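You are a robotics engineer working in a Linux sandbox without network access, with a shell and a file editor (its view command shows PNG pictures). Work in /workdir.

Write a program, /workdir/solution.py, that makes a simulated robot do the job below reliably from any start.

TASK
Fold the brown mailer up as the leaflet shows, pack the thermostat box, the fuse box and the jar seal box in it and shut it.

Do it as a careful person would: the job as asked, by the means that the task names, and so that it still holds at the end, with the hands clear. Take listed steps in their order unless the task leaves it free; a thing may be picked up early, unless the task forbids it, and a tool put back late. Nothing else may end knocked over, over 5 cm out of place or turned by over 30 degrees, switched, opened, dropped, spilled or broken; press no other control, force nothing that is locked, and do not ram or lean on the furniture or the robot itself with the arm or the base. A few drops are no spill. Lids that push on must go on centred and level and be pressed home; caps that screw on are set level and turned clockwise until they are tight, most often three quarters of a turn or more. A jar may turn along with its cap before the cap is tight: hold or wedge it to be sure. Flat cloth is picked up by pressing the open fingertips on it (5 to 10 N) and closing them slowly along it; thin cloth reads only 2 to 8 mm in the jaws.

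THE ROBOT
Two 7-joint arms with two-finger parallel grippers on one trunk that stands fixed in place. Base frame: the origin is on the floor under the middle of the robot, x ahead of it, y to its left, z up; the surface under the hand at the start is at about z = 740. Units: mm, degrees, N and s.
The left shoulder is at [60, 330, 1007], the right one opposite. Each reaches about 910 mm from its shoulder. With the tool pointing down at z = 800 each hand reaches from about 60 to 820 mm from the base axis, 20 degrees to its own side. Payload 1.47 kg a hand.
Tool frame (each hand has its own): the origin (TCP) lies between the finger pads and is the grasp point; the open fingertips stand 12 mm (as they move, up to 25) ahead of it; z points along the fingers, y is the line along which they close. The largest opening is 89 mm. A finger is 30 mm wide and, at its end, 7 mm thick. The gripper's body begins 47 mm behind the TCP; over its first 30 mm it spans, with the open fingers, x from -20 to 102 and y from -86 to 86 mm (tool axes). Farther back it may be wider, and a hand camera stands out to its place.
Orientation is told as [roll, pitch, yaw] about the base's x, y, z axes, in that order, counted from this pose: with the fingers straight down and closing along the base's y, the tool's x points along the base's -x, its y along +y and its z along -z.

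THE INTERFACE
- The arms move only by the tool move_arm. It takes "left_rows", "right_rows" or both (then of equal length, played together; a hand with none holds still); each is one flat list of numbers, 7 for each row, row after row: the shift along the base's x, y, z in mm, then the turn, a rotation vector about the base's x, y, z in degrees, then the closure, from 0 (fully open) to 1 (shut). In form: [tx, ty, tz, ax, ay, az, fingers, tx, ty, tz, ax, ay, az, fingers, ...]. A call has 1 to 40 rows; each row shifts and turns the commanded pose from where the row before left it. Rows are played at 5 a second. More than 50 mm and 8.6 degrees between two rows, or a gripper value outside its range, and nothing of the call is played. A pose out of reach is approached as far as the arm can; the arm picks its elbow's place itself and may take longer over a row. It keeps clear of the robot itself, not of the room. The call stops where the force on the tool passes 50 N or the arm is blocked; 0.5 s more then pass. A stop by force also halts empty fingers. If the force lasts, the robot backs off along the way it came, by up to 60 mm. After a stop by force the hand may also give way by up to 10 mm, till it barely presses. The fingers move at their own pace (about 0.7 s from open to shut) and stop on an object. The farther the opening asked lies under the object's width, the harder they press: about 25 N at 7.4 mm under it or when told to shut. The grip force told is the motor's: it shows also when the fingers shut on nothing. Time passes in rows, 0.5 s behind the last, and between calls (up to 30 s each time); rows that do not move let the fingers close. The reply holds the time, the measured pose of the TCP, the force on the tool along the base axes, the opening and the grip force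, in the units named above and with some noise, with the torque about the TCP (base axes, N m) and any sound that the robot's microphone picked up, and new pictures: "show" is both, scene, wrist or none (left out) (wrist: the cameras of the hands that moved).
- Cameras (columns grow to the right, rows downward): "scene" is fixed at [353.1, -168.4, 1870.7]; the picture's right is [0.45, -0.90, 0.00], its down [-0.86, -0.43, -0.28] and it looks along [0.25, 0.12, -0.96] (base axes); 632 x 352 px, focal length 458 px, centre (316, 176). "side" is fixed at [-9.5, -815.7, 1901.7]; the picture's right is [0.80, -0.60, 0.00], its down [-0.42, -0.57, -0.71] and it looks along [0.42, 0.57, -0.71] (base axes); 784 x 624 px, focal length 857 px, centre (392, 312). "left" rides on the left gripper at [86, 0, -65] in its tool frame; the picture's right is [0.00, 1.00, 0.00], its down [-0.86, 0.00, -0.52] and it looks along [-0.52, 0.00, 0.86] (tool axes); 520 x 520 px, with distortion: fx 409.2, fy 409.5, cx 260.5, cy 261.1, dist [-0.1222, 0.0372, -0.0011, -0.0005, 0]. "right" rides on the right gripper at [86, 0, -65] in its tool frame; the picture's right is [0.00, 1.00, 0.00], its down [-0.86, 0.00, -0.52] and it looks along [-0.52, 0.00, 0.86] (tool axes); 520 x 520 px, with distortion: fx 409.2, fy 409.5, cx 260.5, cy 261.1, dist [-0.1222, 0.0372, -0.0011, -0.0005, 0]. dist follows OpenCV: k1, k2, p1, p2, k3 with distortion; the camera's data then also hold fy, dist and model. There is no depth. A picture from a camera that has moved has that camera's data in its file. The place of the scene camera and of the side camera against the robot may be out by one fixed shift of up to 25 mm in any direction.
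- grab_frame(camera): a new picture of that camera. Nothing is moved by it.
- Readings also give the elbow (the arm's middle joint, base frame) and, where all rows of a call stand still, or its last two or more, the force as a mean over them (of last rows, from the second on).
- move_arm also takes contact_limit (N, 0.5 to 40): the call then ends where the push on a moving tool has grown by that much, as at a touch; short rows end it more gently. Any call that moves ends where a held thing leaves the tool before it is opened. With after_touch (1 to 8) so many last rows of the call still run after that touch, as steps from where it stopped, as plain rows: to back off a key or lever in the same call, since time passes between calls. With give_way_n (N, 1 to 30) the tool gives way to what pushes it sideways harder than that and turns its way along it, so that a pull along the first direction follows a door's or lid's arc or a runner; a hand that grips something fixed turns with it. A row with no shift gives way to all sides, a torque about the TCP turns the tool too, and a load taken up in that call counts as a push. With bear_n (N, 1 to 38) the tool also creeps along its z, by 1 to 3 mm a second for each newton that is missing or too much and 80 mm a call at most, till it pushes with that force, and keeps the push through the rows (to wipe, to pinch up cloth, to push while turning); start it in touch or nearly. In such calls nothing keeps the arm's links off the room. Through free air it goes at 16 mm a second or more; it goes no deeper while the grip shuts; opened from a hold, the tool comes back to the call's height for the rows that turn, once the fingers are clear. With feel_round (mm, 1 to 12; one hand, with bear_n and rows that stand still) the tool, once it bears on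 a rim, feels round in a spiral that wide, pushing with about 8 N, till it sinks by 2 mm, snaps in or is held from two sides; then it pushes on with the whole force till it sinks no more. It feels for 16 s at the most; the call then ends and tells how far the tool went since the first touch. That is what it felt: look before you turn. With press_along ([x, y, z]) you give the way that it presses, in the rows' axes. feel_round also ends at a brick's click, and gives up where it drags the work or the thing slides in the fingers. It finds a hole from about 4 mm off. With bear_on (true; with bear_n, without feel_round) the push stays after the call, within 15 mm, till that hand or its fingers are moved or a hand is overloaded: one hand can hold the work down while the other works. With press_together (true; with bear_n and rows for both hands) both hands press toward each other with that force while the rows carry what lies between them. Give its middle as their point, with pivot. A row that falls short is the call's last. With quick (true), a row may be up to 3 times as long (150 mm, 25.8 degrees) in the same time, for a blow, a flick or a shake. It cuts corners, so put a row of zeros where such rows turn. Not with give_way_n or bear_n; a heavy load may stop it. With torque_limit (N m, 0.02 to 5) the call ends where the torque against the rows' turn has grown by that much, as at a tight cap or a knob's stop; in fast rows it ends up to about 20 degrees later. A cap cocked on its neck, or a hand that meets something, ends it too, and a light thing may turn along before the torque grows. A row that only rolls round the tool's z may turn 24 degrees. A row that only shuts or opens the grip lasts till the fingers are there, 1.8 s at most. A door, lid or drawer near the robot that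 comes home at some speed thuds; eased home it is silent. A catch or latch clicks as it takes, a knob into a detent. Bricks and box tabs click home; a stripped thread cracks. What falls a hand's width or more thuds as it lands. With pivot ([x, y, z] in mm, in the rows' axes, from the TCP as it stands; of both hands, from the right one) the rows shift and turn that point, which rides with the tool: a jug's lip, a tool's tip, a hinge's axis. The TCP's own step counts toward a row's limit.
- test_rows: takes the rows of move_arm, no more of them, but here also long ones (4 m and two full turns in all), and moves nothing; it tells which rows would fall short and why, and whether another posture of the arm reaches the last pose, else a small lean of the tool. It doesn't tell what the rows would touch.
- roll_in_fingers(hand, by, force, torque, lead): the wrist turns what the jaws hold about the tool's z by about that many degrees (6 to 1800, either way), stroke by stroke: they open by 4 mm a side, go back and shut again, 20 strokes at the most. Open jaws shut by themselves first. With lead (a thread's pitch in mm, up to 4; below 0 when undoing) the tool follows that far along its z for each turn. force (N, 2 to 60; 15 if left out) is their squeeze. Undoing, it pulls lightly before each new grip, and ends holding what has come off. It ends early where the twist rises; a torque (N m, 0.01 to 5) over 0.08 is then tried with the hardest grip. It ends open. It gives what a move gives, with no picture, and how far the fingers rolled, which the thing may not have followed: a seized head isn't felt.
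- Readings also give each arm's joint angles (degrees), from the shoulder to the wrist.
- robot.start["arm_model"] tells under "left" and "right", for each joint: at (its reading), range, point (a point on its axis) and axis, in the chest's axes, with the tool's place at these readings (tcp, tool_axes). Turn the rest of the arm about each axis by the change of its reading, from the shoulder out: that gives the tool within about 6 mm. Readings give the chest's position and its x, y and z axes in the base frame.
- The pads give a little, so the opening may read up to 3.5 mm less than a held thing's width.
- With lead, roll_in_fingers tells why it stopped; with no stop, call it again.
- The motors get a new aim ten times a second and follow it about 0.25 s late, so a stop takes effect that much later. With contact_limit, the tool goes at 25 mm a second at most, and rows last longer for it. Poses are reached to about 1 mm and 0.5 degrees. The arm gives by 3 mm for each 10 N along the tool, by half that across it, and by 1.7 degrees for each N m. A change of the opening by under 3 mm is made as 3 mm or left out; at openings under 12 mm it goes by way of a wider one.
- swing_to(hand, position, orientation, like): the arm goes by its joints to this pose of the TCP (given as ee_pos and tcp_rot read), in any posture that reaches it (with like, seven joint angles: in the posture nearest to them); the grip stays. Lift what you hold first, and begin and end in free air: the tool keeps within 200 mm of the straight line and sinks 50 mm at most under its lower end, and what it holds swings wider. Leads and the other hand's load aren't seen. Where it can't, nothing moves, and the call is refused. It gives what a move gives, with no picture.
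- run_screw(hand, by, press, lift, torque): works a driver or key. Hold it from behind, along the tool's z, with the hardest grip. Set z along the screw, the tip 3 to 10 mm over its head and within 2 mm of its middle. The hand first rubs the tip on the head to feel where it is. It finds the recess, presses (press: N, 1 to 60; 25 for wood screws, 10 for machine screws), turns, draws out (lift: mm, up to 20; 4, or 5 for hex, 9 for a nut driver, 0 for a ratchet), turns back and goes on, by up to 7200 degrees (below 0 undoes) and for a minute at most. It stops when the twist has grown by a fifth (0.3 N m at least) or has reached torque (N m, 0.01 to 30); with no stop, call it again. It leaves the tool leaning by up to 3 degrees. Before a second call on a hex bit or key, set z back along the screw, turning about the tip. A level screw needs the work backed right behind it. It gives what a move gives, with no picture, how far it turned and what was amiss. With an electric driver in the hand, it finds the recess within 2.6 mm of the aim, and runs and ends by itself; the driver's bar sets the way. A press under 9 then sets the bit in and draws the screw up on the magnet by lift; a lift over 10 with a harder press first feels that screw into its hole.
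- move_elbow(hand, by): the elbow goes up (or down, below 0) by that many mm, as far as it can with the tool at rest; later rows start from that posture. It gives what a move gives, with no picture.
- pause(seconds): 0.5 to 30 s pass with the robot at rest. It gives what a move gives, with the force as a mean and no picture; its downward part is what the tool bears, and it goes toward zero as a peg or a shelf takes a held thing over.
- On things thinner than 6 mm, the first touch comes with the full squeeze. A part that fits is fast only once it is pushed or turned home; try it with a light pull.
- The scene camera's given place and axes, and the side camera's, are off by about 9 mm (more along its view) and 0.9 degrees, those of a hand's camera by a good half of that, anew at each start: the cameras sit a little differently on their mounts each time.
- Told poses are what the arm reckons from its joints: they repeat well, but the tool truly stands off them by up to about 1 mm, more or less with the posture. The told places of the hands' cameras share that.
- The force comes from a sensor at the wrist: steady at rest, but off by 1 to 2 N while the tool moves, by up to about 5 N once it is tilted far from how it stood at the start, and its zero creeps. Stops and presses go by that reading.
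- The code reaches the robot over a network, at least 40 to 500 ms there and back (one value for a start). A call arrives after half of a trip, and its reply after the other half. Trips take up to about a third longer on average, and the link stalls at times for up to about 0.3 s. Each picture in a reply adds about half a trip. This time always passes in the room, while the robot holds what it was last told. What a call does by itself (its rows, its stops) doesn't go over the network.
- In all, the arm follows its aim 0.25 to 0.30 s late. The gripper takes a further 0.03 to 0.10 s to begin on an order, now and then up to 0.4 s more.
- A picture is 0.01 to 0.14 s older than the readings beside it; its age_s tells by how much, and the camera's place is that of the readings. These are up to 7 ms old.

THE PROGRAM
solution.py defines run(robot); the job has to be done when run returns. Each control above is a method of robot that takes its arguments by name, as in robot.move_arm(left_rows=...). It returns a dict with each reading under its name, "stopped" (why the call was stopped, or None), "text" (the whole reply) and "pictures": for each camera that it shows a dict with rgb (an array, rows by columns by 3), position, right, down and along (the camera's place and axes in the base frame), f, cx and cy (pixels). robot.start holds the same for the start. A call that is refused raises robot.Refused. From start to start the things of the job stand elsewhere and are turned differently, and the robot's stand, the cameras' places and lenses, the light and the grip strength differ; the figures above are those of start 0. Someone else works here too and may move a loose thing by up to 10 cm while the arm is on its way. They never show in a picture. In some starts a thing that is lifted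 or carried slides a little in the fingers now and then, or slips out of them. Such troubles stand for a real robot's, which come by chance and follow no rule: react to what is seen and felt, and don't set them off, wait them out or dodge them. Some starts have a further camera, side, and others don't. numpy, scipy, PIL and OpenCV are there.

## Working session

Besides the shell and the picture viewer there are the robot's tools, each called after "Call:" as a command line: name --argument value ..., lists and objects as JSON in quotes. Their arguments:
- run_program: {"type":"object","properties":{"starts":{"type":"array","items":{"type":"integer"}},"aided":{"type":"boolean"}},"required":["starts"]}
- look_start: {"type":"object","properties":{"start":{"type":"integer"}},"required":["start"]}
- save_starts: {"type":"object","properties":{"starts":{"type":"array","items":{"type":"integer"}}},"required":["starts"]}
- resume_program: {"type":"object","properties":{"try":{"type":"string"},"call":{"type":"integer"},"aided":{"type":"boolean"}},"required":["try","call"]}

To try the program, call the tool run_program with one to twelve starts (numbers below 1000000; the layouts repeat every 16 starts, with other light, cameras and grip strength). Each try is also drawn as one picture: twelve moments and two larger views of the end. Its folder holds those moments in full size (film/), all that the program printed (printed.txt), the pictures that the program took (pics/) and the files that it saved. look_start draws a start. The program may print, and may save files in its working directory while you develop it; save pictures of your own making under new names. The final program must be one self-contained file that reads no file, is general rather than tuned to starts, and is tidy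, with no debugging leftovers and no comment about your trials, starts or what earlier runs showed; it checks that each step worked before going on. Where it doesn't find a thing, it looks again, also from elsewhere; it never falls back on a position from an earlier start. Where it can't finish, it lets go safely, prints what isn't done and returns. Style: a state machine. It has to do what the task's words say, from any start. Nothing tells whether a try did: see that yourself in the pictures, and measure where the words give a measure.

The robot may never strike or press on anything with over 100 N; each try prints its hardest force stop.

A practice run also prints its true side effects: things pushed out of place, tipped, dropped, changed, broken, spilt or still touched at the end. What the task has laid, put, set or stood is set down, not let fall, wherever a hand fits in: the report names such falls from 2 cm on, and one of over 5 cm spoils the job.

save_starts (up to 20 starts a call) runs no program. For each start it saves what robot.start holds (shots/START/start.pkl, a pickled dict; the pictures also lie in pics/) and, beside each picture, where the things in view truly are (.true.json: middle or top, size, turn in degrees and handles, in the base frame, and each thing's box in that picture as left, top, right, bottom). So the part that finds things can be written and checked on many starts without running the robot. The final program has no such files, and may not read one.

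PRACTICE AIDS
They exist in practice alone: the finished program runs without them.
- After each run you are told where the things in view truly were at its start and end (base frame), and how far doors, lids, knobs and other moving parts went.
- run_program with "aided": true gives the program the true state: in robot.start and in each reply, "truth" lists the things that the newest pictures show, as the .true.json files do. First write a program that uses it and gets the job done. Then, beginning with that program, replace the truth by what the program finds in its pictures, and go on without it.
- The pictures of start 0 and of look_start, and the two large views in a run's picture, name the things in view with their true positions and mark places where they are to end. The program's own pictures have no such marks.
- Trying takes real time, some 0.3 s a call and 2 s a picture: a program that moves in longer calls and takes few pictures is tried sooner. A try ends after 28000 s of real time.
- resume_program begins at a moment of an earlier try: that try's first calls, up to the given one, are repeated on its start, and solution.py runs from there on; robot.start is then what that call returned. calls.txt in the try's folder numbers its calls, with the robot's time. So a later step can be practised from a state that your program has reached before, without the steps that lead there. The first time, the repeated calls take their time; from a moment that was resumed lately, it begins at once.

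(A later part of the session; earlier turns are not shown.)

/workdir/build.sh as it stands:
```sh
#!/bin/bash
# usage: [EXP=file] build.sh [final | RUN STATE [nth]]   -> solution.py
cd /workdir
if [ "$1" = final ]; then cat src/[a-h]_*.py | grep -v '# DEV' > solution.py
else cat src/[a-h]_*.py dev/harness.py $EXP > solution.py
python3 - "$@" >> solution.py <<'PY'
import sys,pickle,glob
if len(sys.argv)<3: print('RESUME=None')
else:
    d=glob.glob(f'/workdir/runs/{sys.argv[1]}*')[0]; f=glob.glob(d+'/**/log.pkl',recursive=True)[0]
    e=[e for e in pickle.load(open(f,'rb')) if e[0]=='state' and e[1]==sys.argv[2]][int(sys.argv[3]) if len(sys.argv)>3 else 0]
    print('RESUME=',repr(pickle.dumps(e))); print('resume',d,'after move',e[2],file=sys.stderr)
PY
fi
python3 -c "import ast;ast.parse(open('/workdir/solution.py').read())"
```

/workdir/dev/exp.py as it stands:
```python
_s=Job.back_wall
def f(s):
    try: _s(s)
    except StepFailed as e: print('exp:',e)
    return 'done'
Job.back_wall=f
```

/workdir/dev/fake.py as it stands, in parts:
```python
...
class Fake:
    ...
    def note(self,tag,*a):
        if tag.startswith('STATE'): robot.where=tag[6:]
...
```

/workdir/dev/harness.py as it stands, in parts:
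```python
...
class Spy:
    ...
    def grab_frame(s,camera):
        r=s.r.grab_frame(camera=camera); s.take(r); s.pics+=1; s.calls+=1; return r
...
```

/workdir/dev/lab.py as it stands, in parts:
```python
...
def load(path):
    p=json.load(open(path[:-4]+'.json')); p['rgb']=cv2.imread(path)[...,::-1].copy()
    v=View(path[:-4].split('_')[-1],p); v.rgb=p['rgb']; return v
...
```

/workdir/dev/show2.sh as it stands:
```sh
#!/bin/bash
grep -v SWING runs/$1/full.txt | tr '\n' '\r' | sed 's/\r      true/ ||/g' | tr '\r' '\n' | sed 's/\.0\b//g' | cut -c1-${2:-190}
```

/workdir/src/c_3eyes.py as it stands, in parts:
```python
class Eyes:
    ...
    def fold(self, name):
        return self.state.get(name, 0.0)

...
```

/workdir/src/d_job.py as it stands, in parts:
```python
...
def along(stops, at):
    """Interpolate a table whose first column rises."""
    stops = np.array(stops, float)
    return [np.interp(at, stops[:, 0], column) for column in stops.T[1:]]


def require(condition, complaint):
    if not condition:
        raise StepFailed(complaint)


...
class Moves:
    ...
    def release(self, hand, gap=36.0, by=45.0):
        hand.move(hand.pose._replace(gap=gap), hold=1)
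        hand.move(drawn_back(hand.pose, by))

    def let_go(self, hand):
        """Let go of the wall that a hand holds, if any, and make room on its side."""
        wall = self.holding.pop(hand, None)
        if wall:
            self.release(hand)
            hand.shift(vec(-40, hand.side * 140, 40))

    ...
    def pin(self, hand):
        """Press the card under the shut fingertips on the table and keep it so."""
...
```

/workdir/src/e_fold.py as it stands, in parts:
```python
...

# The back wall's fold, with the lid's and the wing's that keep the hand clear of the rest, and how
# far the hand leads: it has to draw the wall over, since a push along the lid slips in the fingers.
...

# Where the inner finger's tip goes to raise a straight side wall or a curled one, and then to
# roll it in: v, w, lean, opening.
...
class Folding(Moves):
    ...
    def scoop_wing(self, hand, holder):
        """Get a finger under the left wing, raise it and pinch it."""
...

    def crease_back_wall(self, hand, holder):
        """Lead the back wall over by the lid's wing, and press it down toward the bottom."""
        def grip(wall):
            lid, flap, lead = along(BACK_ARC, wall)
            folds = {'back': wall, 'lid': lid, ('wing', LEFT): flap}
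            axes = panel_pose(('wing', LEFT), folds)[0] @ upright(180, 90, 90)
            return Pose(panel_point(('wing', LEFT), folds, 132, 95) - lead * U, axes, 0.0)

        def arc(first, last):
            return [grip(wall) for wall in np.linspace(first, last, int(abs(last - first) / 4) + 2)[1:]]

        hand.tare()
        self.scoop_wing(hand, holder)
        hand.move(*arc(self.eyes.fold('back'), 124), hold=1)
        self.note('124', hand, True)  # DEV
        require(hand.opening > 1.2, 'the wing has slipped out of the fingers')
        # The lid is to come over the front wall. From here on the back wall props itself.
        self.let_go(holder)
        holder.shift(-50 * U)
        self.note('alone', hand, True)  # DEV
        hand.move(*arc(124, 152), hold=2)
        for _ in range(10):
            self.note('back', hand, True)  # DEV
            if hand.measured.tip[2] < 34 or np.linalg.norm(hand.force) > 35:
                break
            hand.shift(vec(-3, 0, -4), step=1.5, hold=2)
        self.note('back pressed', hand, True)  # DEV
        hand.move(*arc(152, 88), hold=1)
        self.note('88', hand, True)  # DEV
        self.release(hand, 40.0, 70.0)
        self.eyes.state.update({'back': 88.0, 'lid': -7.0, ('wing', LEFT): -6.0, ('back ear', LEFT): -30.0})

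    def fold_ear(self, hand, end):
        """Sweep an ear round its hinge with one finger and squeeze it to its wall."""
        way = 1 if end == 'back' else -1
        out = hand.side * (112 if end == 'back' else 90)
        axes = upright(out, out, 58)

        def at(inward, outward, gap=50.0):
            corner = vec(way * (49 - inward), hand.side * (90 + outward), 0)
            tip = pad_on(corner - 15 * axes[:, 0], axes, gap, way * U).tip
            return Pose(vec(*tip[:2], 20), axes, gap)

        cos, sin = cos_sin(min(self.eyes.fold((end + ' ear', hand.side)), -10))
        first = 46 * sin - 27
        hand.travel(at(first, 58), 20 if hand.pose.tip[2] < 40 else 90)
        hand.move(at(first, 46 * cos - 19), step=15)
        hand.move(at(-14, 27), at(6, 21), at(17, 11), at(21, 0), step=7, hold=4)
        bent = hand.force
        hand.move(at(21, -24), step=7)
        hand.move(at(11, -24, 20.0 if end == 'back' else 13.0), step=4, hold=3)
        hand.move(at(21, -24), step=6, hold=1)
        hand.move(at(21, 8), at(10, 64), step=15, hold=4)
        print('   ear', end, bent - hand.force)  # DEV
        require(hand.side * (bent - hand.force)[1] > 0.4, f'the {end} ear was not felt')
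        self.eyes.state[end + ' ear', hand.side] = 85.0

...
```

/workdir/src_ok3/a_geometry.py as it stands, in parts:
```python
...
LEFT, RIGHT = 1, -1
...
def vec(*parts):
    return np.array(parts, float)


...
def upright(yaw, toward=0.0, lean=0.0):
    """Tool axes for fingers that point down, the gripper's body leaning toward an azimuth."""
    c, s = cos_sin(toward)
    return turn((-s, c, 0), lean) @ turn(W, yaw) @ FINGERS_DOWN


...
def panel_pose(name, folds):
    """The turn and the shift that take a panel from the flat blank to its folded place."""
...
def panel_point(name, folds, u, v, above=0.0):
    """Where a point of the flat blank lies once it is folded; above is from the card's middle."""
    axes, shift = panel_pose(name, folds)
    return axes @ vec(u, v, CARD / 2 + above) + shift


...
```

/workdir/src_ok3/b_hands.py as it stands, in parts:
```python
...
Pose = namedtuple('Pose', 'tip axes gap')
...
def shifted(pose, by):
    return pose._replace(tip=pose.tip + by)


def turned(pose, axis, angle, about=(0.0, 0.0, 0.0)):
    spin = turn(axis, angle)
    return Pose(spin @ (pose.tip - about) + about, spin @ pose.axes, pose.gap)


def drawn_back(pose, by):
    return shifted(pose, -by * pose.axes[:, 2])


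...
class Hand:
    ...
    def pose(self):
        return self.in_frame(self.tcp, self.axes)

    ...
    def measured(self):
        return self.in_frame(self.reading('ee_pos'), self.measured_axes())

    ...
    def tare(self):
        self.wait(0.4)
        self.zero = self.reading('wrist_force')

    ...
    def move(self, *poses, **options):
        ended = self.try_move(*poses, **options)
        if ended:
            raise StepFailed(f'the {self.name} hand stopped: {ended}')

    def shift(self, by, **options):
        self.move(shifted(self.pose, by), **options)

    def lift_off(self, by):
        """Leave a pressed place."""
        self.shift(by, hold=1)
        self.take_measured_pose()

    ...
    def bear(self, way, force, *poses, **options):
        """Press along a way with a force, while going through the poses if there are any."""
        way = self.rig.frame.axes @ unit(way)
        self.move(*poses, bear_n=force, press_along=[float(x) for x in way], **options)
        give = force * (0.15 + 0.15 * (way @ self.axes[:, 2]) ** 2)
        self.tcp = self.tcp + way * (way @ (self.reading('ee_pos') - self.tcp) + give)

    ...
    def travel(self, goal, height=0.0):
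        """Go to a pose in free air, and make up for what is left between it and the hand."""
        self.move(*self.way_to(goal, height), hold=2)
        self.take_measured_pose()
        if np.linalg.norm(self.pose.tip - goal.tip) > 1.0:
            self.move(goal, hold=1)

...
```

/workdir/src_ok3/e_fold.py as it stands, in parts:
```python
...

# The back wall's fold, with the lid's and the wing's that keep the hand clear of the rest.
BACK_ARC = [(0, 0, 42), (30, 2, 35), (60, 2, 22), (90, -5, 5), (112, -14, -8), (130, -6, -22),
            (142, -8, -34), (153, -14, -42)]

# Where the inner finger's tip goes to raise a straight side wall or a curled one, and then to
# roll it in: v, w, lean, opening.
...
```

```bash
cd /workdir && dev/show2.sh 073 | cut -c1-230 | tail -22; dev/show2.sh 074 | cut -c1-230 | tail -22; cat dev/harness.py
```

```text
# ================================================================= DEV ONLY
import pickle
VERBOSE=False
np.set_printoptions(precision=1, suppress=True, linewidth=220)
SHORT={'front wall':'F','back wall':'B','right front ear':'eRF','left front ear':'eLF','right back ear':'eRB','left back ear':'eLB','right outer wall':'RO','right wall top':'RT','right inner wall':'RI','left outer wall':'LO','left wall top':'LT','left inner wall':'LI','lid':'LID','tuck flap':'TK','right lid wing':'wR','left lid wing':'wL'}
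KEY={'TK':'tuck','F':'front','B':'back','LID':'lid','eRF':('front ear',-1),'eLF':('front ear',1),'eRB':('back ear',-1),'eLB':('back ear',1),'RO':('outer',-1),'RT':('top',-1),'RI':('inner',-1),'LO':('outer',1),'LT':('top',1),'LI':('inner',1),'wR':('wing',-1),'wL':('wing',1)}
class Spy:
    def __init__(s,robot): s.r=robot; s.T={}; s.fresh={}; s.calls=0; s.pics=0; s.log=[]; s.take(robot.start)
    def __getattr__(s,k): return getattr(s.r,k)
    def take(s,r):
        for t in r.get('truth') or []: s.T[t['name']]=s.fresh[t['name']]=t
    def grab_frame(s,camera):
        r=s.r.grab_frame(camera=camera); s.take(r); s.pics+=1; s.calls+=1; return r
    def swing_to(s,**k):
        s.calls+=1; r=s.r.swing_to(**k); h=k['hand']; print('    SWING',h,f"t={r['time_s']:.0f}",np.array(k['like']),'->',np.array(r[h+'_joint angles']),np.array(r[h+'_ee_pos'])-k['position'],r['stopped'])
        s.log.append(('move',s.calls,h,r[h+'_joint angles'],r[h+'_elbow'],r[h+'_ee_pos'],0)); return r
    def test_rows(s,**k):
        s.calls+=1; return s.r.test_rows(**k)
    def move_arm(s,**k):
        s.fresh={}; s.calls+=1; r=s.r.move_arm(**k)
        s.log+=[('move',s.calls,n,r[n+'_joint angles'],r[n+'_elbow'],r[n+'_ee_pos'],len(k[n+'_rows'])//7) for n in('left','right') if n+'_rows' in k]
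        if 'out of reach' in r['text']:
            h=[n for n in('left','right') if n+'_rows' in k][0]
            print(f'    REACH #{s.calls}',*[l[:260] for l in r['text'].split('\n') if 'reach' in l],np.array(r[h+'_ee_pos']),np.array(r[h+'_joint angles']))
        return r
    def folds(s): return {SHORT[n[13:]]:t['now'] for n,t in s.fresh.items() if n[13:] in SHORT and 'now' in t}
def _note(self,tag,hand=None,show=False):
    r=self.rig.reply; snd=self.rig.sounds[self.heard:]; self.heard=len(self.rig.sounds); spy=self.rig.robot
    if tag.startswith('STATE'): spy.log.append(('state',tag[6:],spy.calls,dict(self.eyes.state),dict(self.eyes.table),self.eyes.edge,self.eyes.board and tuple(self.eyes.board),{h.name:w for h,w in self.holding.items()},set(self.packed))); dump(spy)
    print(f"{tag} t={r['time_s']:.0f} #{spy.calls}",*([hand.name[0],hand.measured.tip,'F',hand.force,'gap',hand.opening] if hand else []),snd or '')
    if show and spy.T:
        spy.grab_frame('scene'); m=spy.fresh.get('brown mailer')
        print('      true',m and (m['centre'],m['yaw']+90),' '.join(f'{k}={v:.0f}' for k,v in sorted(spy.folds().items()) if abs(v)>2))
Moves.note=_note; Moves.heard=0
def dump(spy): pickle.dump(spy.log,open('log.pkl','wb'))
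_view,_follow,_spot,_refine,_calibrate=Eyes.view,Eyes.follow,Eyes.spot,Eyes.refine,Eyes.calibrate
def view(self,camera):
    v=_view(self,camera); v.index=self.rig.robot.pics; self.rig.robot.log.append(('view',v.index,camera,np.packbits(v.hidden))); return v
def report(self,tag):
    spy=self.rig.robot; s=self.state; m=spy.fresh.get('brown mailer'); tf=spy.folds()
    place=np.array([s['x'],s['y'],s['heading']])
    err='' if not m else np.array([s['x']-m['centre'][0],s['y']-m['centre'][1],wrap(s['heading']-m['yaw']-90)])
    fo=' '.join(f"{k}={s.get(n,0):.0f}"+(f"/{tf[k]:.0f}" if k in tf and abs(tf[k]-s.get(n,0))>3.5 else '') for k,n in KEY.items() if (k in tf and abs(tf[k]-s.get(n,0))>3.5) or (n in self.asked))
    print('   ',tag,place,'err',err,f'{self.share:.2f}',fo)
def follow(self,sights,unsure=()):
    f=self.rig.frame; spy=self.rig.robot; self.asked={n for g in unsure for n in g[0]}
    spy.log.append(('follow',[v.index for v,_ in sights],{**self.state,'x':f.origin[0],'y':f.origin[1],'heading':f.heading},unsure,dict(spy.fresh),dict(self.table)))
    ok=_follow(self,sights,unsure); report(self,f"{'see' if ok else 'LOST'} p{sights[0][0].index} "+''.join(v.camera[0] for v,_ in sights)); return ok
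def calibrate(self,views):
    _calibrate(self,views); self.share=0; self.asked={}; report(self,'calib'); print('    edge',round(self.edge,1),self.board and np.array([*self.board.middle[:2],*self.board[1:]]))
def item(f):
    def g(self,name,*a):
        b=f(self,name,*a); t=self.rig.robot.fresh.get(name)
        self.rig.robot.log.append((f.__name__,name,a[-1].index,dict(a[0]) if len(a)>1 else dict(self.state),t,dict(self.table)))
        print('   ',f.__name__,name,f'p{a[-1].index}',b and np.array([b[k] for k in('x','y','z','heading')]),f'{self.share:.2f}',b and t and np.array([b['x']-t['centre'][0],b['y']-t['centre'][1],wrap(b['heading']-t['yaw'],180)])); return b
    return g
Eyes.view,Eyes.follow,Eyes.spot,Eyes.refine,Eyes.calibrate=view,follow,item(_spot),item(_refine),calibrate
def run(robot):
    spy=Spy(robot); job=Job(spy); state='survey'
    if RESUME:
        _,state,spy.calls,job.eyes.state,job.eyes.table,job.eyes.edge,board,holding,job.packed=pickle.loads(RESUME)
        job.eyes.board=board and Patch(*board); job.eyes.keep(job.eyes.state); job.holding={getattr(job,h):w for h,w in holding.items()}
        for h in job.holding: h.gap=0.; h.take_measured_pose()
    import io,contextlib,traceback
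    out=io.StringIO()
    try:
        with contextlib.redirect_stdout(out): job.run(state)
    except Exception: out.write('CRASH '+traceback.format_exc()[-900:])
    dump(spy); open('full.txt','w').write(out.getvalue())
    lines=out.getvalue().split('\n')
    print('\n'.join(l[:200] for l in lines if l and (VERBOSE or re.match(r'[a-z ]+: |Not done|The mailer|CRASH|  File|\w+Error|    (REACH|LOST)',l))))grep: runs/073/full.txt: No such file or directory
grep: runs/074/full.txt: No such file or directory
```

```bash
cd /workdir && cat dev/show2.sh; for r in 073_start6 074_start5; do cut -c1-210 runs/$r/full.txt | tail -24; done
```

```text
#!/bin/bash
grep -v SWING runs/$1/full.txt | tr '\n' '\r' | sed 's/\r      true/ ||/g' | tr '\r' '\n' | sed 's/\.0\b//g' | cut -c1-${2:-190}
      true ([553.0, 211.0, 746.0], 21.0) RO=2 eRF=-14 wL=40
108 t=198 #92 l [31.5 96.2 87.5] F [1.8 3.1 8.7] gap 3.2 
      true ([543.0, 209.0, 744.0], 24.0) B=87 LID=9 RO=-3 eRF=-14 wL=-9
back t=202 #94 l [-19.1  90.1  54.2] F [-2.3  1.4 13.6] gap 2.9 
      true ([551.0, 212.0, 741.0], 21.0) eLB=-7 eLF=-14 eRB=-7 wL=-41
back t=204 #96 l [-21.5  90.3  51. ] F [-3.1  2.8 17.2] gap 2.9 
      true ([551.0, 212.0, 741.0], 21.0) LID=-3 eLB=-17 eLF=-14 eRB=-17 wL=-41
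back t=206 #98 l [-22.9  89.9  48.4] F [-3.8  3.2 19.2] gap 3.2 
      true ([551.0, 212.0, 741.0], 21.0) B=147 LID=-6 eLB=-24 eLF=-14 wL=-41
back t=208 #100 l [-24.6  89.7  46.1] F [-3.9  3.5 22.3] gap 3.2 
      true ([551.0, 212.0, 741.0], 21.0) F=83 LID=-8 eLB=-32 eLF=-14 wL=-41
back t=210 #102 l [-26.3  89.8  42.8] F [-4.3  3.7 23.4] gap 3.2 
      true ([551.0, 212.0, 741.0], 21.0) F=83 LID=-11 eLB=-45 eLF=-14 wL=-41
back t=212 #104 l [-29.   89.8  36.6] F [-3.   2.5 17.7] gap 3.2 
      true ([551.0, 212.0, 741.0], 21.0) F=80 LID=-18 eLB=-68 eLF=-14 wL=-41
back t=214 #106 l [-29.8  89.3  34.4] F [-2.2  3.  21.3] gap 3.2 
      true ([551.0, 212.0, 741.0], 21.0) F=78 LID=-19 eLB=-76 eLF=-14 wL=-41
back t=216 #108 l [-30.1  89.4  33.4] F [-1.5  3.1 28.4] gap 3.2 
      true ([551.0, 212.0, 741.0], 21.0) F=76 LID=-20 eLB=-79 eLF=-14 wL=-41
back pressed t=216 #109 l [-30.1  89.4  33.4] F [-1.5  3.1 28.4] gap 3.2 
      true ([551.0, 212.0, 741.0], 21.0) F=76 LID=-20 eLB=-79 eLF=-14 wL=-41
    SWING left t=235 [  41.1   10.     0.   129.9   44.    67.6 -119.4] -> [ -14.6    1.2  -27.2  127.3   61.3   86.3 -131.4] [-0.5  0.3 -0.2] None
    see p14 slr [566.3 217.9  30.1] err [ 0.3 -0.1  0.1] 0.83 B=96 wL=-15
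The mailer is folded, packed and shut.
      true ([562.0, 212.0, 746.0], 22.0) RO=2 eRB=2 eRF=-15 wL=39
108 t=221 #102 l [29.6 97.1 82.7] F [1.5 3.4 4.1] gap 3.2 
      true ([548.0, 208.0, 743.0], 26.0) B=89 LID=6 eRF=-15 wL=-11
back t=225 #104 l [-19.3  90.4  52.2] F [-1.5  1.  13.7] gap 3.2 
back t=227 #105 l [-21.6  90.5  49.2] F [-3.3  2.2 17.2] gap 3.2 
back t=229 #106 l [-23.4  90.3  46.7] F [-3.4  2.9 19.7] gap 2.9 
back t=231 #107 l [-24.8  90.2  44.2] F [-3.4  3.8 23.5] gap 3.2 
back t=232 #108 l [-26.6  90.1  41.1] F [-3.2  2.7 23.2] gap 3.2 
back t=234 #109 l [-29.1  90.   35.1] F [-2.1  1.3 18.2] gap 3.2 
back t=236 #110 l [-30.1  89.8  32.8] F [-0.8  1.9 21.6] gap 3.2 
back pressed t=236 #110 l [-30.1  89.8  32.8] F [-0.8  1.9 21.6] gap 3.2 
      true ([553.0, 210.0, 741.0], 23.0) B=162 LID=-20 eLB=-76 eLF=-15 wL=-42
   pin t=236 #111 r [   2.  -201.1    9.9] F [-1.3  0.3 22.3] gap 64.8 
120 t=239 #112 l [14.7 95.9 77.1] F [-0.2 -0.   0.2] gap 2.9 
      true ([565.0, 219.0, 743.0], 30.0) LID=-3 eLB=-38 eLF=-15 eRF=-15 wL=-23
   pin t=239 #113 r [   2.  -201.1    9.9] F [-2.2 -0.  23. ] gap 64.8 
90 t=242 #114 l [49.1 96.6 86.7] F [0.4 0.7 3.3] gap 2.9 
      true ([568.0, 217.0, 746.0], 29.0) B=90 LID=-5 RO=2 eLB=-38 eRF=-15 wL=-4
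   pin t=242 #115 r [   2.  -201.1    9.9] F [-2.2 -0.  23. ] gap 64.8 
released t=246 #117 r [   2.1 -201.1    9.9] F [-1.9  0.1 22.9] gap 64.8 
      true ([567.0, 215.0, 741.0], 30.0) eLB=-38 eLF=-15 eRB=-38 eRF=-15 wL=-14
    SWING left t=256 [  41.    10.     0.   129.4   48.5   70.9 -121.7] -> [ -14.2    1.   -27.2  127.7   61.8   85.7 -130.4] [ 0.3 -0.1  0.2] None
    see p9 slr [566.7 214.6  30.5] err [-0.3 -0.4  0.5] 0.85 B=89 wL=-14
The mailer is folded, packed and shut.
```

```bash
cd /workdir && python3 - <<'E'
import re
p='src/e_fold.py'; s=open(p).read()
a=s.index("# The back wall's fold"); b=s.index("# Where the inner finger's tip")
s=s[:a]+"""# The back wall's fold, with the lid's and the wing's that keep the hand clear of the rest.
BACK_ARC = [(0, 0, 42), (30, 2, 35), (60, 2, 22), (90, -5, 5), (112, -14, -8), (130, -6, -22), (142, -8, -34),
            (153, -14, -42)]

"""+s[b:]
a=s.index("    def crease_back_wall"); b=s.index("    def fold_ear")
s=s[:a]+'''    def crease_back_wall(self, hand, holder):
        """Lead the back wall over by the lid's wing, and press it down toward the bottom."""
        def grip(wall):
            lid, flap = along(BACK_ARC, wall)
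            folds = {'back': wall, 'lid': lid, ('wing', LEFT): flap}
            axes = panel_pose(('wing', LEFT), folds)[0] @ upright(180, 90, 90)
            return Pose(panel_point(('wing', LEFT), folds, 132, 95), axes, 0.0)

        def arc(first, last, off=(0.0, 0.0, 0.0)):
            return [shifted(grip(wall), off) for wall in np.linspace(first, last, int(abs(last - first) / 4) + 2)[1:]]

        hand.tare()
        self.scoop_wing(hand, holder)
        # The lid is to come over the front wall, and the blank has to be free to follow the hand.
        self.let_go(holder)
        hand.move(*arc(self.eyes.fold('back'), 108), hold=1)
        self.note('108', hand, True)  # DEV
        require(hand.opening > 1.2, 'the wing has slipped out of the fingers')
        hand.move(*arc(108, 152, vec(-4, 0, -6)), hold=2)
        for _ in range(10):
            self.note('back', hand, True)  # DEV
            if hand.measured.tip[2] < 34 or np.linalg.norm(hand.force) > 35:
                break
            hand.shift(vec(-2, 0, -4), step=1.5, hold=2)
        hand.move(*arc(152, 90), hold=1)
        self.note('90', hand, True)  # DEV
        self.release(hand, 40.0, 70.0)
        self.eyes.state.update({'back': 88.0, 'lid': -7.0, ('wing', LEFT): -10.0, ('back ear', LEFT): -35.0})

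'''+s[b:]
open(p,'w').write(s)
E
EXP=dev/exp.py ./build.sh 071_start5 back_wall; for k in 1 4 6; do python3 - <<E
import pickle
print($k,[(e[1],e[2]) for e in pickle.load(open('/workdir/runs/071_start$k/log.pkl','rb')) if e[0]=='state'][:5])
E
done
```

```text
1 [('survey', 0), ('slide_to_edge', 17), ('front_wall', 32), ('back_wall', 68), ('right_ears', 102)]
4 [('survey', 0), ('slide_to_edge', 16), ('front_wall', 32), ('back_wall', 68), ('right_ears', 101)]
6 [('survey', 0), ('slide_to_edge', 16), ('front_wall', 31), ('back_wall', 67), ('right_ears', 100)]resume /workdir/runs/071_start5 after move 77
```

Call:
resume_program --try "071_start5" --call 77 --aided true

```text
start 5: the program ran to its end; ended at 246 s after 41 calls; force stops 0; side effects: parcel on the floor; picture: runs/078_start5/film.png
truly, at the start (base frame, mm): brown mailer middle [600.0, 157.0, 741.0], turned -92.0 degrees; thermostat box middle [747.0, -275.0, 758.0], turned -133.0 degrees; brown mailer inside top [604.0, 157.0, 743.0], turned -92.0 degrees; fuse box middle [688.0, -221.0, 758.0], turned -133.0 degrees; jar seal box middle [629.0, -167.0, 758.0], turned -133.0 degrees; brown mailer front wall middle [523.0, 160.0, 741.0], turned to 0.0 degrees (shut 90.0, open 0.0); spares order board middle [684.0, -218.0, 745.0], turned -133.0 degrees; brown mailer right front ear middle [519.0, 49.0, 741.0], turned to -0.0 degrees (shut 90.0, open 0.0); brown mailer left front ear middle [528.0, 271.0, 741.0], turned to -0.0 degrees (shut 90.0, open 0.0); brown mailer right inner wall middle [593.0, -30.0, 741.0], turned to -0.0 degrees (shut 90.0, open 0.0); brown mailer right outer wall middle [595.0, 34.0, 741.0], turned to -0.0 degrees (shut 90.0, open 0.0);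 brown mailer right wall top middle [594.0, 2.0, 741.0], turned to -0.0 degrees (shut 90.0, open 0.0); brown mailer left outer wall middle [605.0, 279.0, 741.0], turned to -0.0 degrees (shut 90.0, open 0.0); brown mailer left wall top middle [607.0, 311.0, 741.0], turned to -0.0 degrees (shut 90.0, open 0.0); brown mailer back wall middle [679.0, 154.0, 741.0], turned to -0.0 degrees (shut 90.0, open 0.0); brown mailer right back ear middle [672.0, 42.0, 741.0], turned to 0.0 degrees (shut 90.0, open 0.0)
truly, at the end (base frame, mm): brown mailer middle [421.0, 370.0, 2.0], turned -21.0 degrees; thermostat box middle [747.0, -275.0, 758.0], turned -133.0 degrees; brown mailer inside top [422.0, 373.0, 3.0], turned -21.0 degrees; fuse box middle [688.0, -221.0, 758.0], turned -133.0 degrees; jar seal box middle [629.0, -167.0, 758.0], turned -133.0 degrees
truly, parts that move: brown mailer front wall turns from 90 (shut) to 0 (open) degrees: 0 at the start, 0 to 95.3 on the way, 82.2 at the end; brown mailer right front ear turns from 90 (shut) to 0 (open) degrees: -0 at the start, -14.8 to -0 on the way, -14.8 at the end; brown mailer left front ear turns from 90 (shut) to 0 (open) degrees: -0 at the start, -14.8 to -0 on the way, -14.8 at the end; brown mailer right inner wall turns from 90 (shut) to 0 (open) degrees: -0 at the start, -0 to 0.3 on the way, 0.3 at the end; brown mailer right outer wall turns from 90 (shut) to 0 (open) degrees: -0 at the start, -0 to 7.5 on the way, 0 at the end; brown mailer right wall top turns from 90 (shut) to 0 (open) degrees: -0 at the start, -0 to 0.8 on the way, 0.6 at the end; brown mailer left outer wall turns from 90 (shut) to 0 (open) degrees: -0 at the start, -0 to 0.9 on the way, 0.2 at the end; brown mailer left wall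 top turns from 90 (shut) to 0 (open) degrees: -0 at the start, -0 to 0.1 on the way, 0.1 at the end
    LOST p10 slr [560.3 205.3  20.5] err [ 139.3 -164.7  -48.5] 0.44 B=88 wL=-10
    LOST p13 slr [560.3 205.3  20.5] err [ 139.3 -164.7  -48.5] 0.44 B=88 wL=-10
exp: the mailer was not recognised
The mailer is folded, packed and shut.
```

```bash
cd /workdir && dev/show2.sh 078_start5 | tail -18
```

```text
STATE back_wall t=165 #77 
    see p1 sl [560.3 205.3  20.5] err [-0.7 -0.7  0.5] 0.96 
pinch t=191 #88 l [130.4  89.1  11.2] F [-2.3 -2.1  0.1] gap 3.2 
108 t=202 #92 l [28.9 94.6 81.2] F [-1.9  0.6  1.6] gap 6.8  || ([479, 215, 727], 1) B=5 LID=42 wL=14
back t=206 #94 l [-20.3  90.7  47.6] F [-3.9  1.1  3.7] gap 5  || ([431, 297, 671], -32) F=82 LID=77 eLF=-15 wL=16
back t=208 #96 l [-21.4  91.7  43.9] F [-2.8  1.1  4.1] gap 3.2  || ([428, 300, 670], -34) F=82 LID=82 eLF=-15 wL=18
back t=210 #98 l [-23.4  91.3  40.5] F [-2.   1.2  4.8] gap 3.2  || ([424, 302, 670], -36) F=82 LID=83 eLF=-15 wL=19
back t=212 #100 l [-25.3  92.2  36.6] F [-1.9  1.1  4.7] gap 3.2  || ([420, 302, 668], -37) F=82 LID=84 eLF=-15 wL=19
back t=214 #102 l [-26.7  92.   33.4] F [-2.3  1.2  6. ] gap 3.2  || ([416, 301, 667], -37) F=82 LID=85 eLF=-15 wL=19
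90 t=219 #104 l [49.8 94.6 85. ] F [-0.4  0.   0.1] gap 2.9  || ([506, 205, 750], 9) LID=47 wL=17
    LOST p10 slr [560.3 205.3  20.5] err [ 139.3 -164.7  -48.5] 0.44 B=88 wL=-10
    LOST p13 slr [560.3 205.3  20.5] err [ 139.3 -164.7  -48.5] 0.44 B=88 wL=-10
exp: the mailer was not recognised
The mailer is folded, packed and shut.
```

View /workdir/runs/078_start5/film.png

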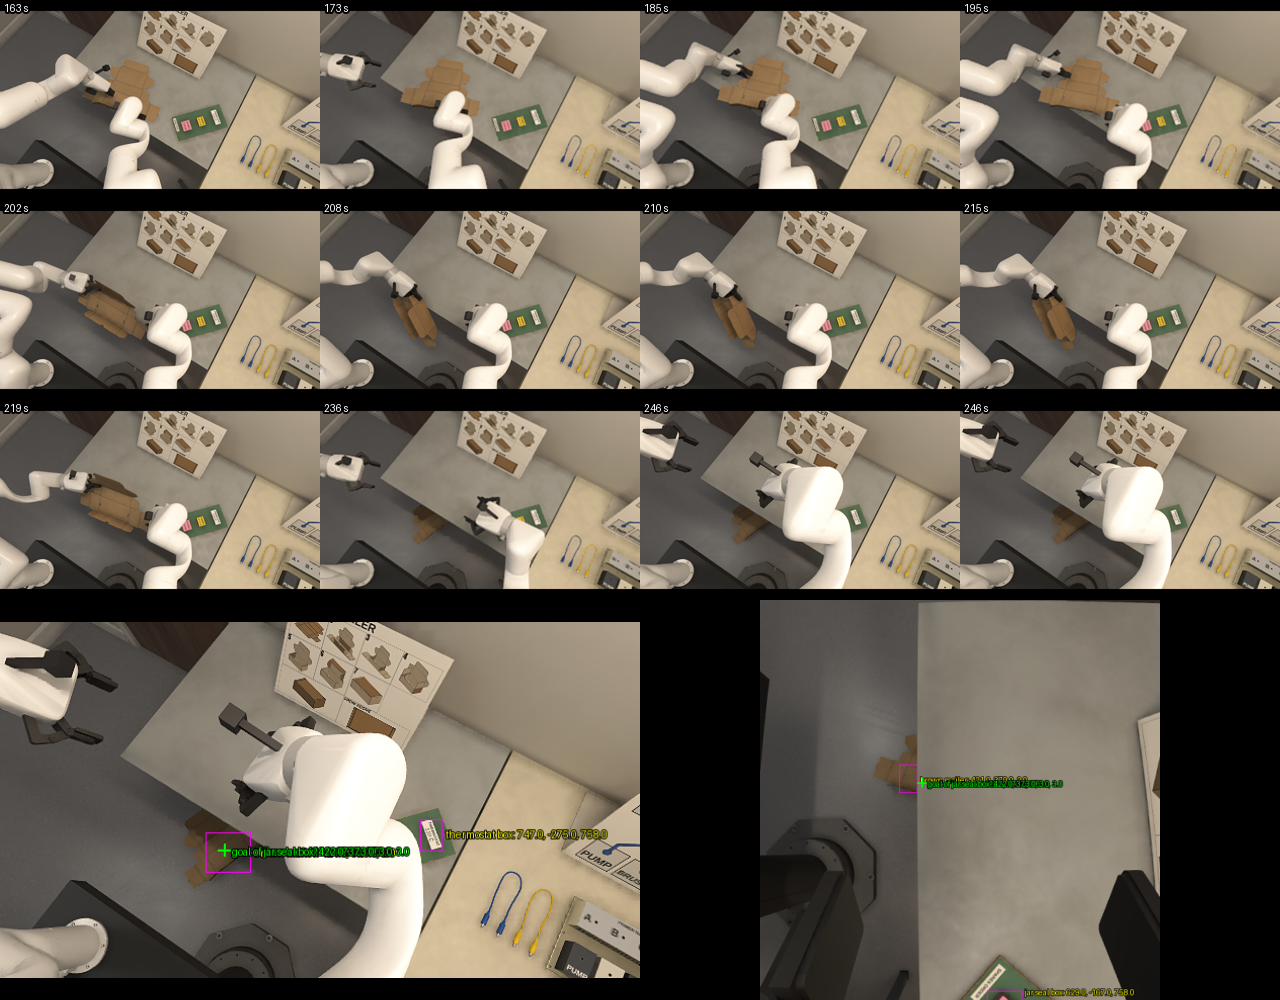

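```bash
cd /workdir && for r in 075_start5 074_start5 072_start6; do echo == $r; dev/show2.sh $r 170 | head -16; done; ls runs/074_start5 runs/074_start5/film
```

```text
== 075_start5
STATE back_wall t=165 #77 
    see p1 sl [560.3 205.4  20.5] err [-0.7 -0.6  0.5] 0.96 
pinch t=190 #88 l [130.2  89.4  10.6] F [-2.8 -2.1  0.3] gap 3.2 
pin t=216 #99 r [  -1.8 -177.7   11.6] F [-2.2  0.3 23.2] gap 68.4 
pinned t=216 #99 l [131.3  92.3  11.5] F [0.4 0.6 0.1] gap 3.2  || ([563, 211, 745], 21) eRF=-15 wL=39
108 t=223 #101 l [29.6 96.2 82.2] F [2.9 0.6 0.2] gap 3.2  || ([550, 207, 743], 24) LID=2 eRF=-15 wL=-8
back t=227 #103 l [-15.7  92.8  51.7] F [ 2.   1.  14.2] gap 4.7 
back t=229 #104 l [-16.5  92.2  51. ] F [ 2.9  2.  20.5] gap 4.7 
back t=230 #105 l [-17.8  92.2  49.6] F [ 3.   1.5 26.5] gap 4.7 
back t=232 #106 l [-19.5  91.7  47.8] F [ 1.6  2.5 31.5] gap 4.7 
back t=234 #107 l [-20.6  91.7  46.1] F [ 0.9  4.4 37.3] gap 4.7 
back pressed t=234 #107 l [-20.6  91.7  46.1] F [ 0.9  4.4 37.3] gap 4.7  || ([550, 207, 741], 24) eLB=-21 eLF=-15 eRB=-18 eRF=-15 wL=-38
   pin t=234 #108 r [  -3.1 -177.1   11.5] F [-1.9  0.8 21.4] gap 67.7 
120 t=237 #109 l [14.  94.7 76.7] F [ 1.5 -2.9 -1.4] gap 3.2  || ([550, 207, 748], 24) RI=4 RO=-6 RT=2 eLF=-15 eRB=-5 eRF=-15 wL=-18
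   pin t=237 #110 r [  -2.9 -177.    11.5] F [-3.   0.8 22.5] gap 67.7 
90 t=240 #111 l [48.5 94.7 85.3] F [-1.3 -3.2 -1.5] gap 3.2  || ([552, 207, 752], 24) LID=5 RI=4 RO=-6 RT=3 eLB=-2 eRB=-5 eRF=-15
== 074_start5
STATE back_wall t=165 #77 
    see p1 sl [560.3 205.3  20.5] err [-0.7 -0.7  0.5] 0.97 
pinch t=190 #88 l [130.3  89.5  10.6] F [-2.1 -2.6  0.1] gap 3.2 
pin t=214 #100 r [   2.4 -201.    10. ] F [-1.   0.2 21.6] gap 64.8 
pinned t=214 #100 l [132.2  93.2  11.2] F [1.9 1.9 0.3] gap 3.2  || ([562, 212, 746], 22) RO=2 eRB=2 eRF=-15 wL=39
108 t=221 #102 l [29.6 97.1 82.7] F [1.5 3.4 4.1] gap 3.2  || ([548, 208, 743], 26) B=89 LID=6 eRF=-15 wL=-11
back t=225 #104 l [-19.3  90.4  52.2] F [-1.5  1.  13.7] gap 3.2 
back t=227 #105 l [-21.6  90.5  49.2] F [-3.3  2.2 17.2] gap 3.2 
back t=229 #106 l [-23.4  90.3  46.7] F [-3.4  2.9 19.7] gap 2.9 
back t=231 #107 l [-24.8  90.2  44.2] F [-3.4  3.8 23.5] gap 3.2 
back t=232 #108 l [-26.6  90.1  41.1] F [-3.2  2.7 23.2] gap 3.2 
back t=234 #109 l [-29.1  90.   35.1] F [-2.1  1.3 18.2] gap 3.2 
back t=236 #110 l [-30.1  89.8  32.8] F [-0.8  1.9 21.6] gap 3.2 
back pressed t=236 #110 l [-30.1  89.8  32.8] F [-0.8  1.9 21.6] gap 3.2  || ([553, 210, 741], 23) B=162 LID=-20 eLB=-76 eLF=-15 wL=-42
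   pin t=236 #111 r [   2.  -201.1    9.9] F [-1.3  0.3 22.3] gap 64.8 
120 t=239 #112 l [14.7 95.9 77.1] F [-0.2 -0.   0.2] gap 2.9  || ([565, 219, 743], 30) LID=-3 eLB=-38 eLF=-15 eRF=-15 wL=-23
== 072_start6
STATE back_wall t=142 #67 
    see p1 sl [556.7 205.9  19.9] err [ 1.7 -0.1 -0.1] 0.96 
pinch t=167 #78 l [130.3  89.   10.6] F [-3.1 -3.2  0. ] gap 3.2 
pin t=199 #92 r [   2.5 -181.6    9.7] F [ 1.6  0.4 22.9] gap 0 
pinned t=199 #92 l [23.4 96.8 85.3] F [ 0.3  1.4 -0.4] gap 3.2  || ([529, 206, 742], 22) B=84 LID=12 eRF=-14 wL=-7
back t=202 #94 l [-20.9  93.3  53.3] F [-4.5  4.8 12.6] gap 3.2  || ([540, 211, 742], 18) LID=3 eLB=-4 eLF=-14 eRB=-4 wL=-40
back t=204 #96 l [-23.   93.2  50.9] F [-6.9  7.7 16.8] gap 3.2  || ([540, 211, 741], 18) eLB=-9 eLF=-14 eRB=-9 wL=-40
back t=206 #98 l [-24.8  93.   48.4] F [-7.6  7.8 19.8] gap 3.2  || ([540, 211, 741], 18) LID=-3 eLB=-16 eLF=-14 eRB=-16 wL=-39
back t=208 #100 l [-26.7  93.3  45.8] F [-8.1  9.1 22.6] gap 3.2  || ([540, 211, 741], 18) LID=-6 eLB=-24 eLF=-14 eRB=-24 wL=-39
back t=210 #102 l [-27.9  93.3  43.4] F [-8.5  9.9 25.7] gap 3.2  || ([540, 211, 741], 18) LID=-9 eLB=-33 eLF=-14 eRB=-33 wL=-39
back t=212 #104 l [-30.   93.4  39.5] F [-7.7  8.2 25. ] gap 3.2  || ([540, 211, 741], 18) LID=-13 eLB=-48 eLF=-14 eRB=-48 wL=-39
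back t=214 #106 l [-32.5  93.4  32.9] F [-8.3  8.8 21.2] gap 3.2  || ([540, 211, 741], 18) LID=-20 eLB=-73 eLF=-14 eRB=-73 wL=-39
back t=216 #108 l [-32.9  93.5  31.8] F [-6.1  7.8 25.3] gap 3.2  || ([540, 211, 741], 18) LID=-21 eLB=-78 eLF=-14 eRB=-78 wL=-39
back t=218 #110 l [-32.5  92.7  32.3] F [-4.8  8.4 36. ] gap 3.5  || ([540, 211, 741], 18) LID=-19 eLB=-79 eLF=-14 eRB=-79 wL=-39
back pressed t=218 #111 l [-32.5  92.7  32.3] F [-4.8  8.4 36. ] gap 3.5  || ([540, 211, 741], 18) LID=-19 eLB=-79 eLF=-14 eRB=-79 wL=-39
    see p14 slr [539.1 210.7  16.9] err [ 0.1 -0.3 -0.1] 0.85 B=84 wL=-2
runs/074_start5:
calls.txt
film
film.png
full.txt
log.pkl
pics
printed.txt
solution.py

runs/074_start5/film:
00_0s.png
01_24s.png
02_51s.png
03_69s.png
04_91s.png
05_109s.png
06_145s.png
07_173s.png
08_194s.png
09_221s.png
10_242s.png
11_260s.png
```

```bash
cd /workdir && python3 - <<'E'
p='src/e_fold.py'; s=open(p).read()
s=s.replace('''        # The lid is to come over the front wall, and the blank has to be free to follow the hand.
        self.let_go(holder)
''','''        # The lid is to come over the front wall: the holder makes way and pins the blank's far end
        # at one point, about which it can turn after the leading hand.
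        self.let_go(holder)
        holder.travel(Pose(vec(0, -185, 28), upright(-90, -90, 38), 0.0), 90)
        self.pin(holder)
''')
s=s.replace('''        hand.move(*arc(152, 90), hold=1)
        self.note('90', hand, True)  # DEV
        self.release(hand, 40.0, 70.0)
''','''        hand.move(*arc(152, 124), *[pose._replace(gap=44.0) for pose in arc(120, 96)], hold=1)
        self.note('96', hand, True)  # DEV
        hand.move(drawn_back(hand.pose, 70))
        holder.lift_off(70 * W)
''')
open(p,'w').write(s)
E
EXP=dev/exp.py ./build.sh 071_start5 back_wall
```

```text
resume /workdir/runs/071_start5 after move 77
```

Call:
resume_program --try "071_start5" --call 77 --aided true

```text
start 5: the program ran to its end; ended at 257 s after 48 calls; force stops 0; side effects: none; picture: runs/079_start5/film.png
truly, at the start (base frame, mm): brown mailer middle [600.0, 157.0, 741.0], turned -92.0 degrees; thermostat box middle [747.0, -275.0, 758.0], turned -133.0 degrees; brown mailer inside top [604.0, 157.0, 743.0], turned -92.0 degrees; fuse box middle [688.0, -221.0, 758.0], turned -133.0 degrees; jar seal box middle [629.0, -167.0, 758.0], turned -133.0 degrees; brown mailer front wall middle [523.0, 160.0, 741.0], turned to 0.0 degrees (shut 90.0, open 0.0); spares order board middle [684.0, -218.0, 745.0], turned -133.0 degrees; brown mailer right front ear middle [519.0, 49.0, 741.0], turned to -0.0 degrees (shut 90.0, open 0.0); brown mailer left front ear middle [528.0, 271.0, 741.0], turned to -0.0 degrees (shut 90.0, open 0.0); brown mailer right inner wall middle [593.0, -30.0, 741.0], turned to -0.0 degrees (shut 90.0, open 0.0); brown mailer right outer wall middle [595.0, 34.0, 741.0], turned to -0.0 degrees (shut 90.0, open 0.0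); brown mailer right wall top middle [594.0, 2.0, 741.0], turned to -0.0 degrees (shut 90.0, open 0.0); brown mailer left outer wall middle [605.0, 279.0, 741.0], turned to -0.0 degrees (shut 90.0, open 0.0); brown mailer left wall top middle [607.0, 311.0, 741.0], turned to -0.0 degrees (shut 90.0, open 0.0); brown mailer back wall middle [679.0, 154.0, 741.0], turned to -0.0 degrees (shut 90.0, open 0.0); brown mailer right back ear middle [672.0, 42.0, 741.0], turned to 0.0 degrees (shut 90.0, open 0.0)
truly, at the end (base frame, mm): brown mailer middle [551.0, 206.0, 742.0], turned -66.0 degrees; thermostat box middle [747.0, -275.0, 758.0], turned -133.0 degrees; brown mailer inside top [555.0, 208.0, 743.0], turned -66.0 degrees; fuse box middle [688.0, -221.0, 758.0], turned -133.0 degrees; jar seal box middle [629.0, -167.0, 758.0], turned -133.0 degrees; brown mailer left lid wing middle [562.0, 322.0, 847.0], turned to -18.4 degrees (shut 90.0, open 0.0); brown mailer right lid wing middle [638.0, 132.0, 847.0], turned to 1.4 degrees (shut 90.0, open 0.0); brown mailer tuck flap middle [596.0, 226.0, 920.0], turned to -0.0 degrees (shut 90.0, open 0.0); brown mailer right front ear middle [543.0, 82.0, 768.0], turned to -14.8 degrees (shut 90.0, open 0.0); brown mailer left back ear middle [558.0, 330.0, 769.0], turned to -18.8 degrees (shut 90.0, open 0.0); brown mailer left inner wall middle [476.0, 377.0, 742.0], turned to -0.0 degrees (shut 90.0, open 0.0); brown mailer right inner wall middle [626.0, 36.0, 741.0], turned to 0.1 degrees (shut 90.0, open 0.0); brown mailer left wall top middle [489.0, 348.0, 742.0], turned to -0.1 degrees (shut 90.0, open 0.0); brown mailer left front ear middle [454.0, 284.0, 768.0], turned to -14.8 degrees (shut 90.0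, open 0.0); brown mailer right wall top middle [613.0, 65.0, 742.0], turned to -0.1 degrees (shut 90.0, open 0.0); brown mailer lid middle [597.0, 226.0, 847.0], turned to 1.5 degrees (shut 90.0, open 0.0)
truly, parts that move: brown mailer front wall turns from 90 (shut) to 0 (open) degrees: 0 at the start, 0 to 95.1 on the way, 83.7 at the end; brown mailer right front ear turns from 90 (shut) to 0 (open) degrees: -0 at the start, -14.8 to -0 on the way, -14.8 at the end; brown mailer left front ear turns from 90 (shut) to 0 (open) degrees: -0 at the start, -14.8 to -0 on the way, -14.8 at the end; brown mailer right inner wall turns from 90 (shut) to 0 (open) degrees: -0 at the start, -0 to 0.4 on the way, 0.1 at the end; brown mailer right outer wall turns from 90 (shut) to 0 (open) degrees: -0 at the start, -0 to 6.8 on the way, 0 at the end; brown mailer right wall top turns from 90 (shut) to 0 (open) degrees: -0 at the start, -0.1 to 0.8 on the way, -0.1 at the end; brown mailer left outer wall turns from 90 (shut) to 0 (open) degrees: -0 at the start, -0 to 1.7 on the way, 0 at the end; brown mailer left wall top turns from 90 (shut) to 0 (open) degrees: -0 at the start, -0.1 to -0 on the way, -0.1 at the end
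The mailer is folded, packed and shut.
```

```bash
cd /workdir && dev/show2.sh 079_start5 170 | tail -18
```

```text
STATE back_wall t=165 #77 
    see p1 sl [560.3 205.3  20.5] err [-0.7 -0.7  0.5] 0.96 
pinch t=190 #88 l [131.6  89.6  11.2] F [-2.7 -1.3  0. ] gap 3.2 
pin t=214 #99 r [   1.5 -185.3   12.2] F [ 0.1  0.5 22.1] gap 0 
108 t=220 #100 l [29.9 96.5 82.6] F [2.  1.9 1.2] gap 3.2  || ([547, 205, 742], 25) LID=6 eRF=-15 wL=-9
back t=224 #102 l [-19.5  90.6  51.1] F [-2.1  1.   9.9] gap 5  || ([550, 206, 741], 24) eLB=-5 eLF=-15 eRB=-5 eRF=-15 wL=-38
back t=226 #104 l [-21.6  90.4  48.6] F [-3.7  2.  13.3] gap 5  || ([550, 206, 741], 24) eLB=-12 eLF=-15 eRB=-12 eRF=-15 wL=-38
back t=229 #106 l [-23.4  90.3  46. ] F [-2.7  0.9 16. ] gap 5  || ([550, 206, 741], 24) eLB=-19 eLF=-15 eRB=-19 eRF=-15 wL=-39
back t=231 #108 l [-25.   90.2  43.3] F [-3.7  2.6 19.7] gap 5  || ([550, 206, 741], 24) eLB=-26 eLF=-15 eRB=-26 eRF=-15 wL=-39
back t=233 #110 l [-25.7  90.3  42.1] F [-2.9  4.3 27.1] gap 7.2  || ([550, 206, 741], 24) eLB=-33 eLF=-15 eRB=-31 eRF=-15 wL=-37
back t=235 #112 l [-26.2  90.1  41.1] F [-3.8  4.9 32.9] gap 7.6  || ([550, 206, 741], 24) eLB=-39 eLF=-15 eRB=-35 eRF=-15 wL=-37
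back t=237 #114 l [-27.3  90.1  39.8] F [-3.3  5.8 38. ] gap 7.6  || ([550, 206, 741], 24) eLB=-42 eLF=-15 eRB=-41 eRF=-15 wL=-37
96 t=242 #116 l [42.9 96.4 85.4] F [-0.  -0.3  0.2] gap 43.9  || ([551, 207, 742], 24) B=89 eLB=-19 eRB=-18 eRF=-15 wL=-18
    see p12 slr [550.9 206.1  24.3] err [-0.1  0.1  0.3] 0.81 B=89 eLB=-24/-19 wL=-20
The mailer is folded, packed and shut.
```

```bash
cd /workdir && python3 - <<'E'
p='dev/harness.py'; s=open(p).read()
s=s.replace("spy.grab_frame('scene'); m=spy.fresh.get('brown mailer')","[spy.grab_frame(c) for c in (show if isinstance(show,tuple) else ('scene',))]; m=spy.fresh.get('brown mailer')")
open(p,'w').write(s)
p='src/e_fold.py'; s=open(p).read()
a=s.index("        hand.move(*arc(self.eyes.fold('back'), 108)"); b=s.index("        hand.move(*arc(152, 124)")
s=s[:a]+'''        hand.move(*arc(self.eyes.fold('back'), 104), hold=1)
        self.note('104', hand, ('right',))  # DEV
        require(hand.opening > 1.2, 'the wing has slipped out of the fingers')

        def led(wall):
            return turned(grip(wall), W, np.interp(wall, [104, 128], [0, 4]), vec(0, -200, 0))

        for first in range(104, 152, 12):
            sunk = (hand.pose.tip - led(first).tip) * W
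            hand.bear(-W, 6.0, *[shifted(led(first + k), sunk) for k in (3, 6, 9, 12)], hold=2)
            self.note(f'{first + 12}', hand, ('right',))  # DEV
        for _ in range(10):
            if hand.measured.tip[2] < 34 or np.linalg.norm(hand.force) > 35:
                break
            hand.shift(vec(-2.5, 0, -4), step=1.5, hold=2)
            self.note('back', hand, ('right',))  # DEV
'''+s[b:]
s=s.replace("hand.move(*arc(152, 124), *[pose._replace(gap=44.0) for pose in arc(120, 96)], hold=1)","hand.move(*[led(wall)._replace(gap=0.0 if wall > 122 else 44.0) for wall in range(148, 95, -4)], hold=1)")
open(p,'w').write(s)
E
EXP=dev/exp.py ./build.sh 071_start5 back_wall
```

```text
resume /workdir/runs/071_start5 after move 77
```

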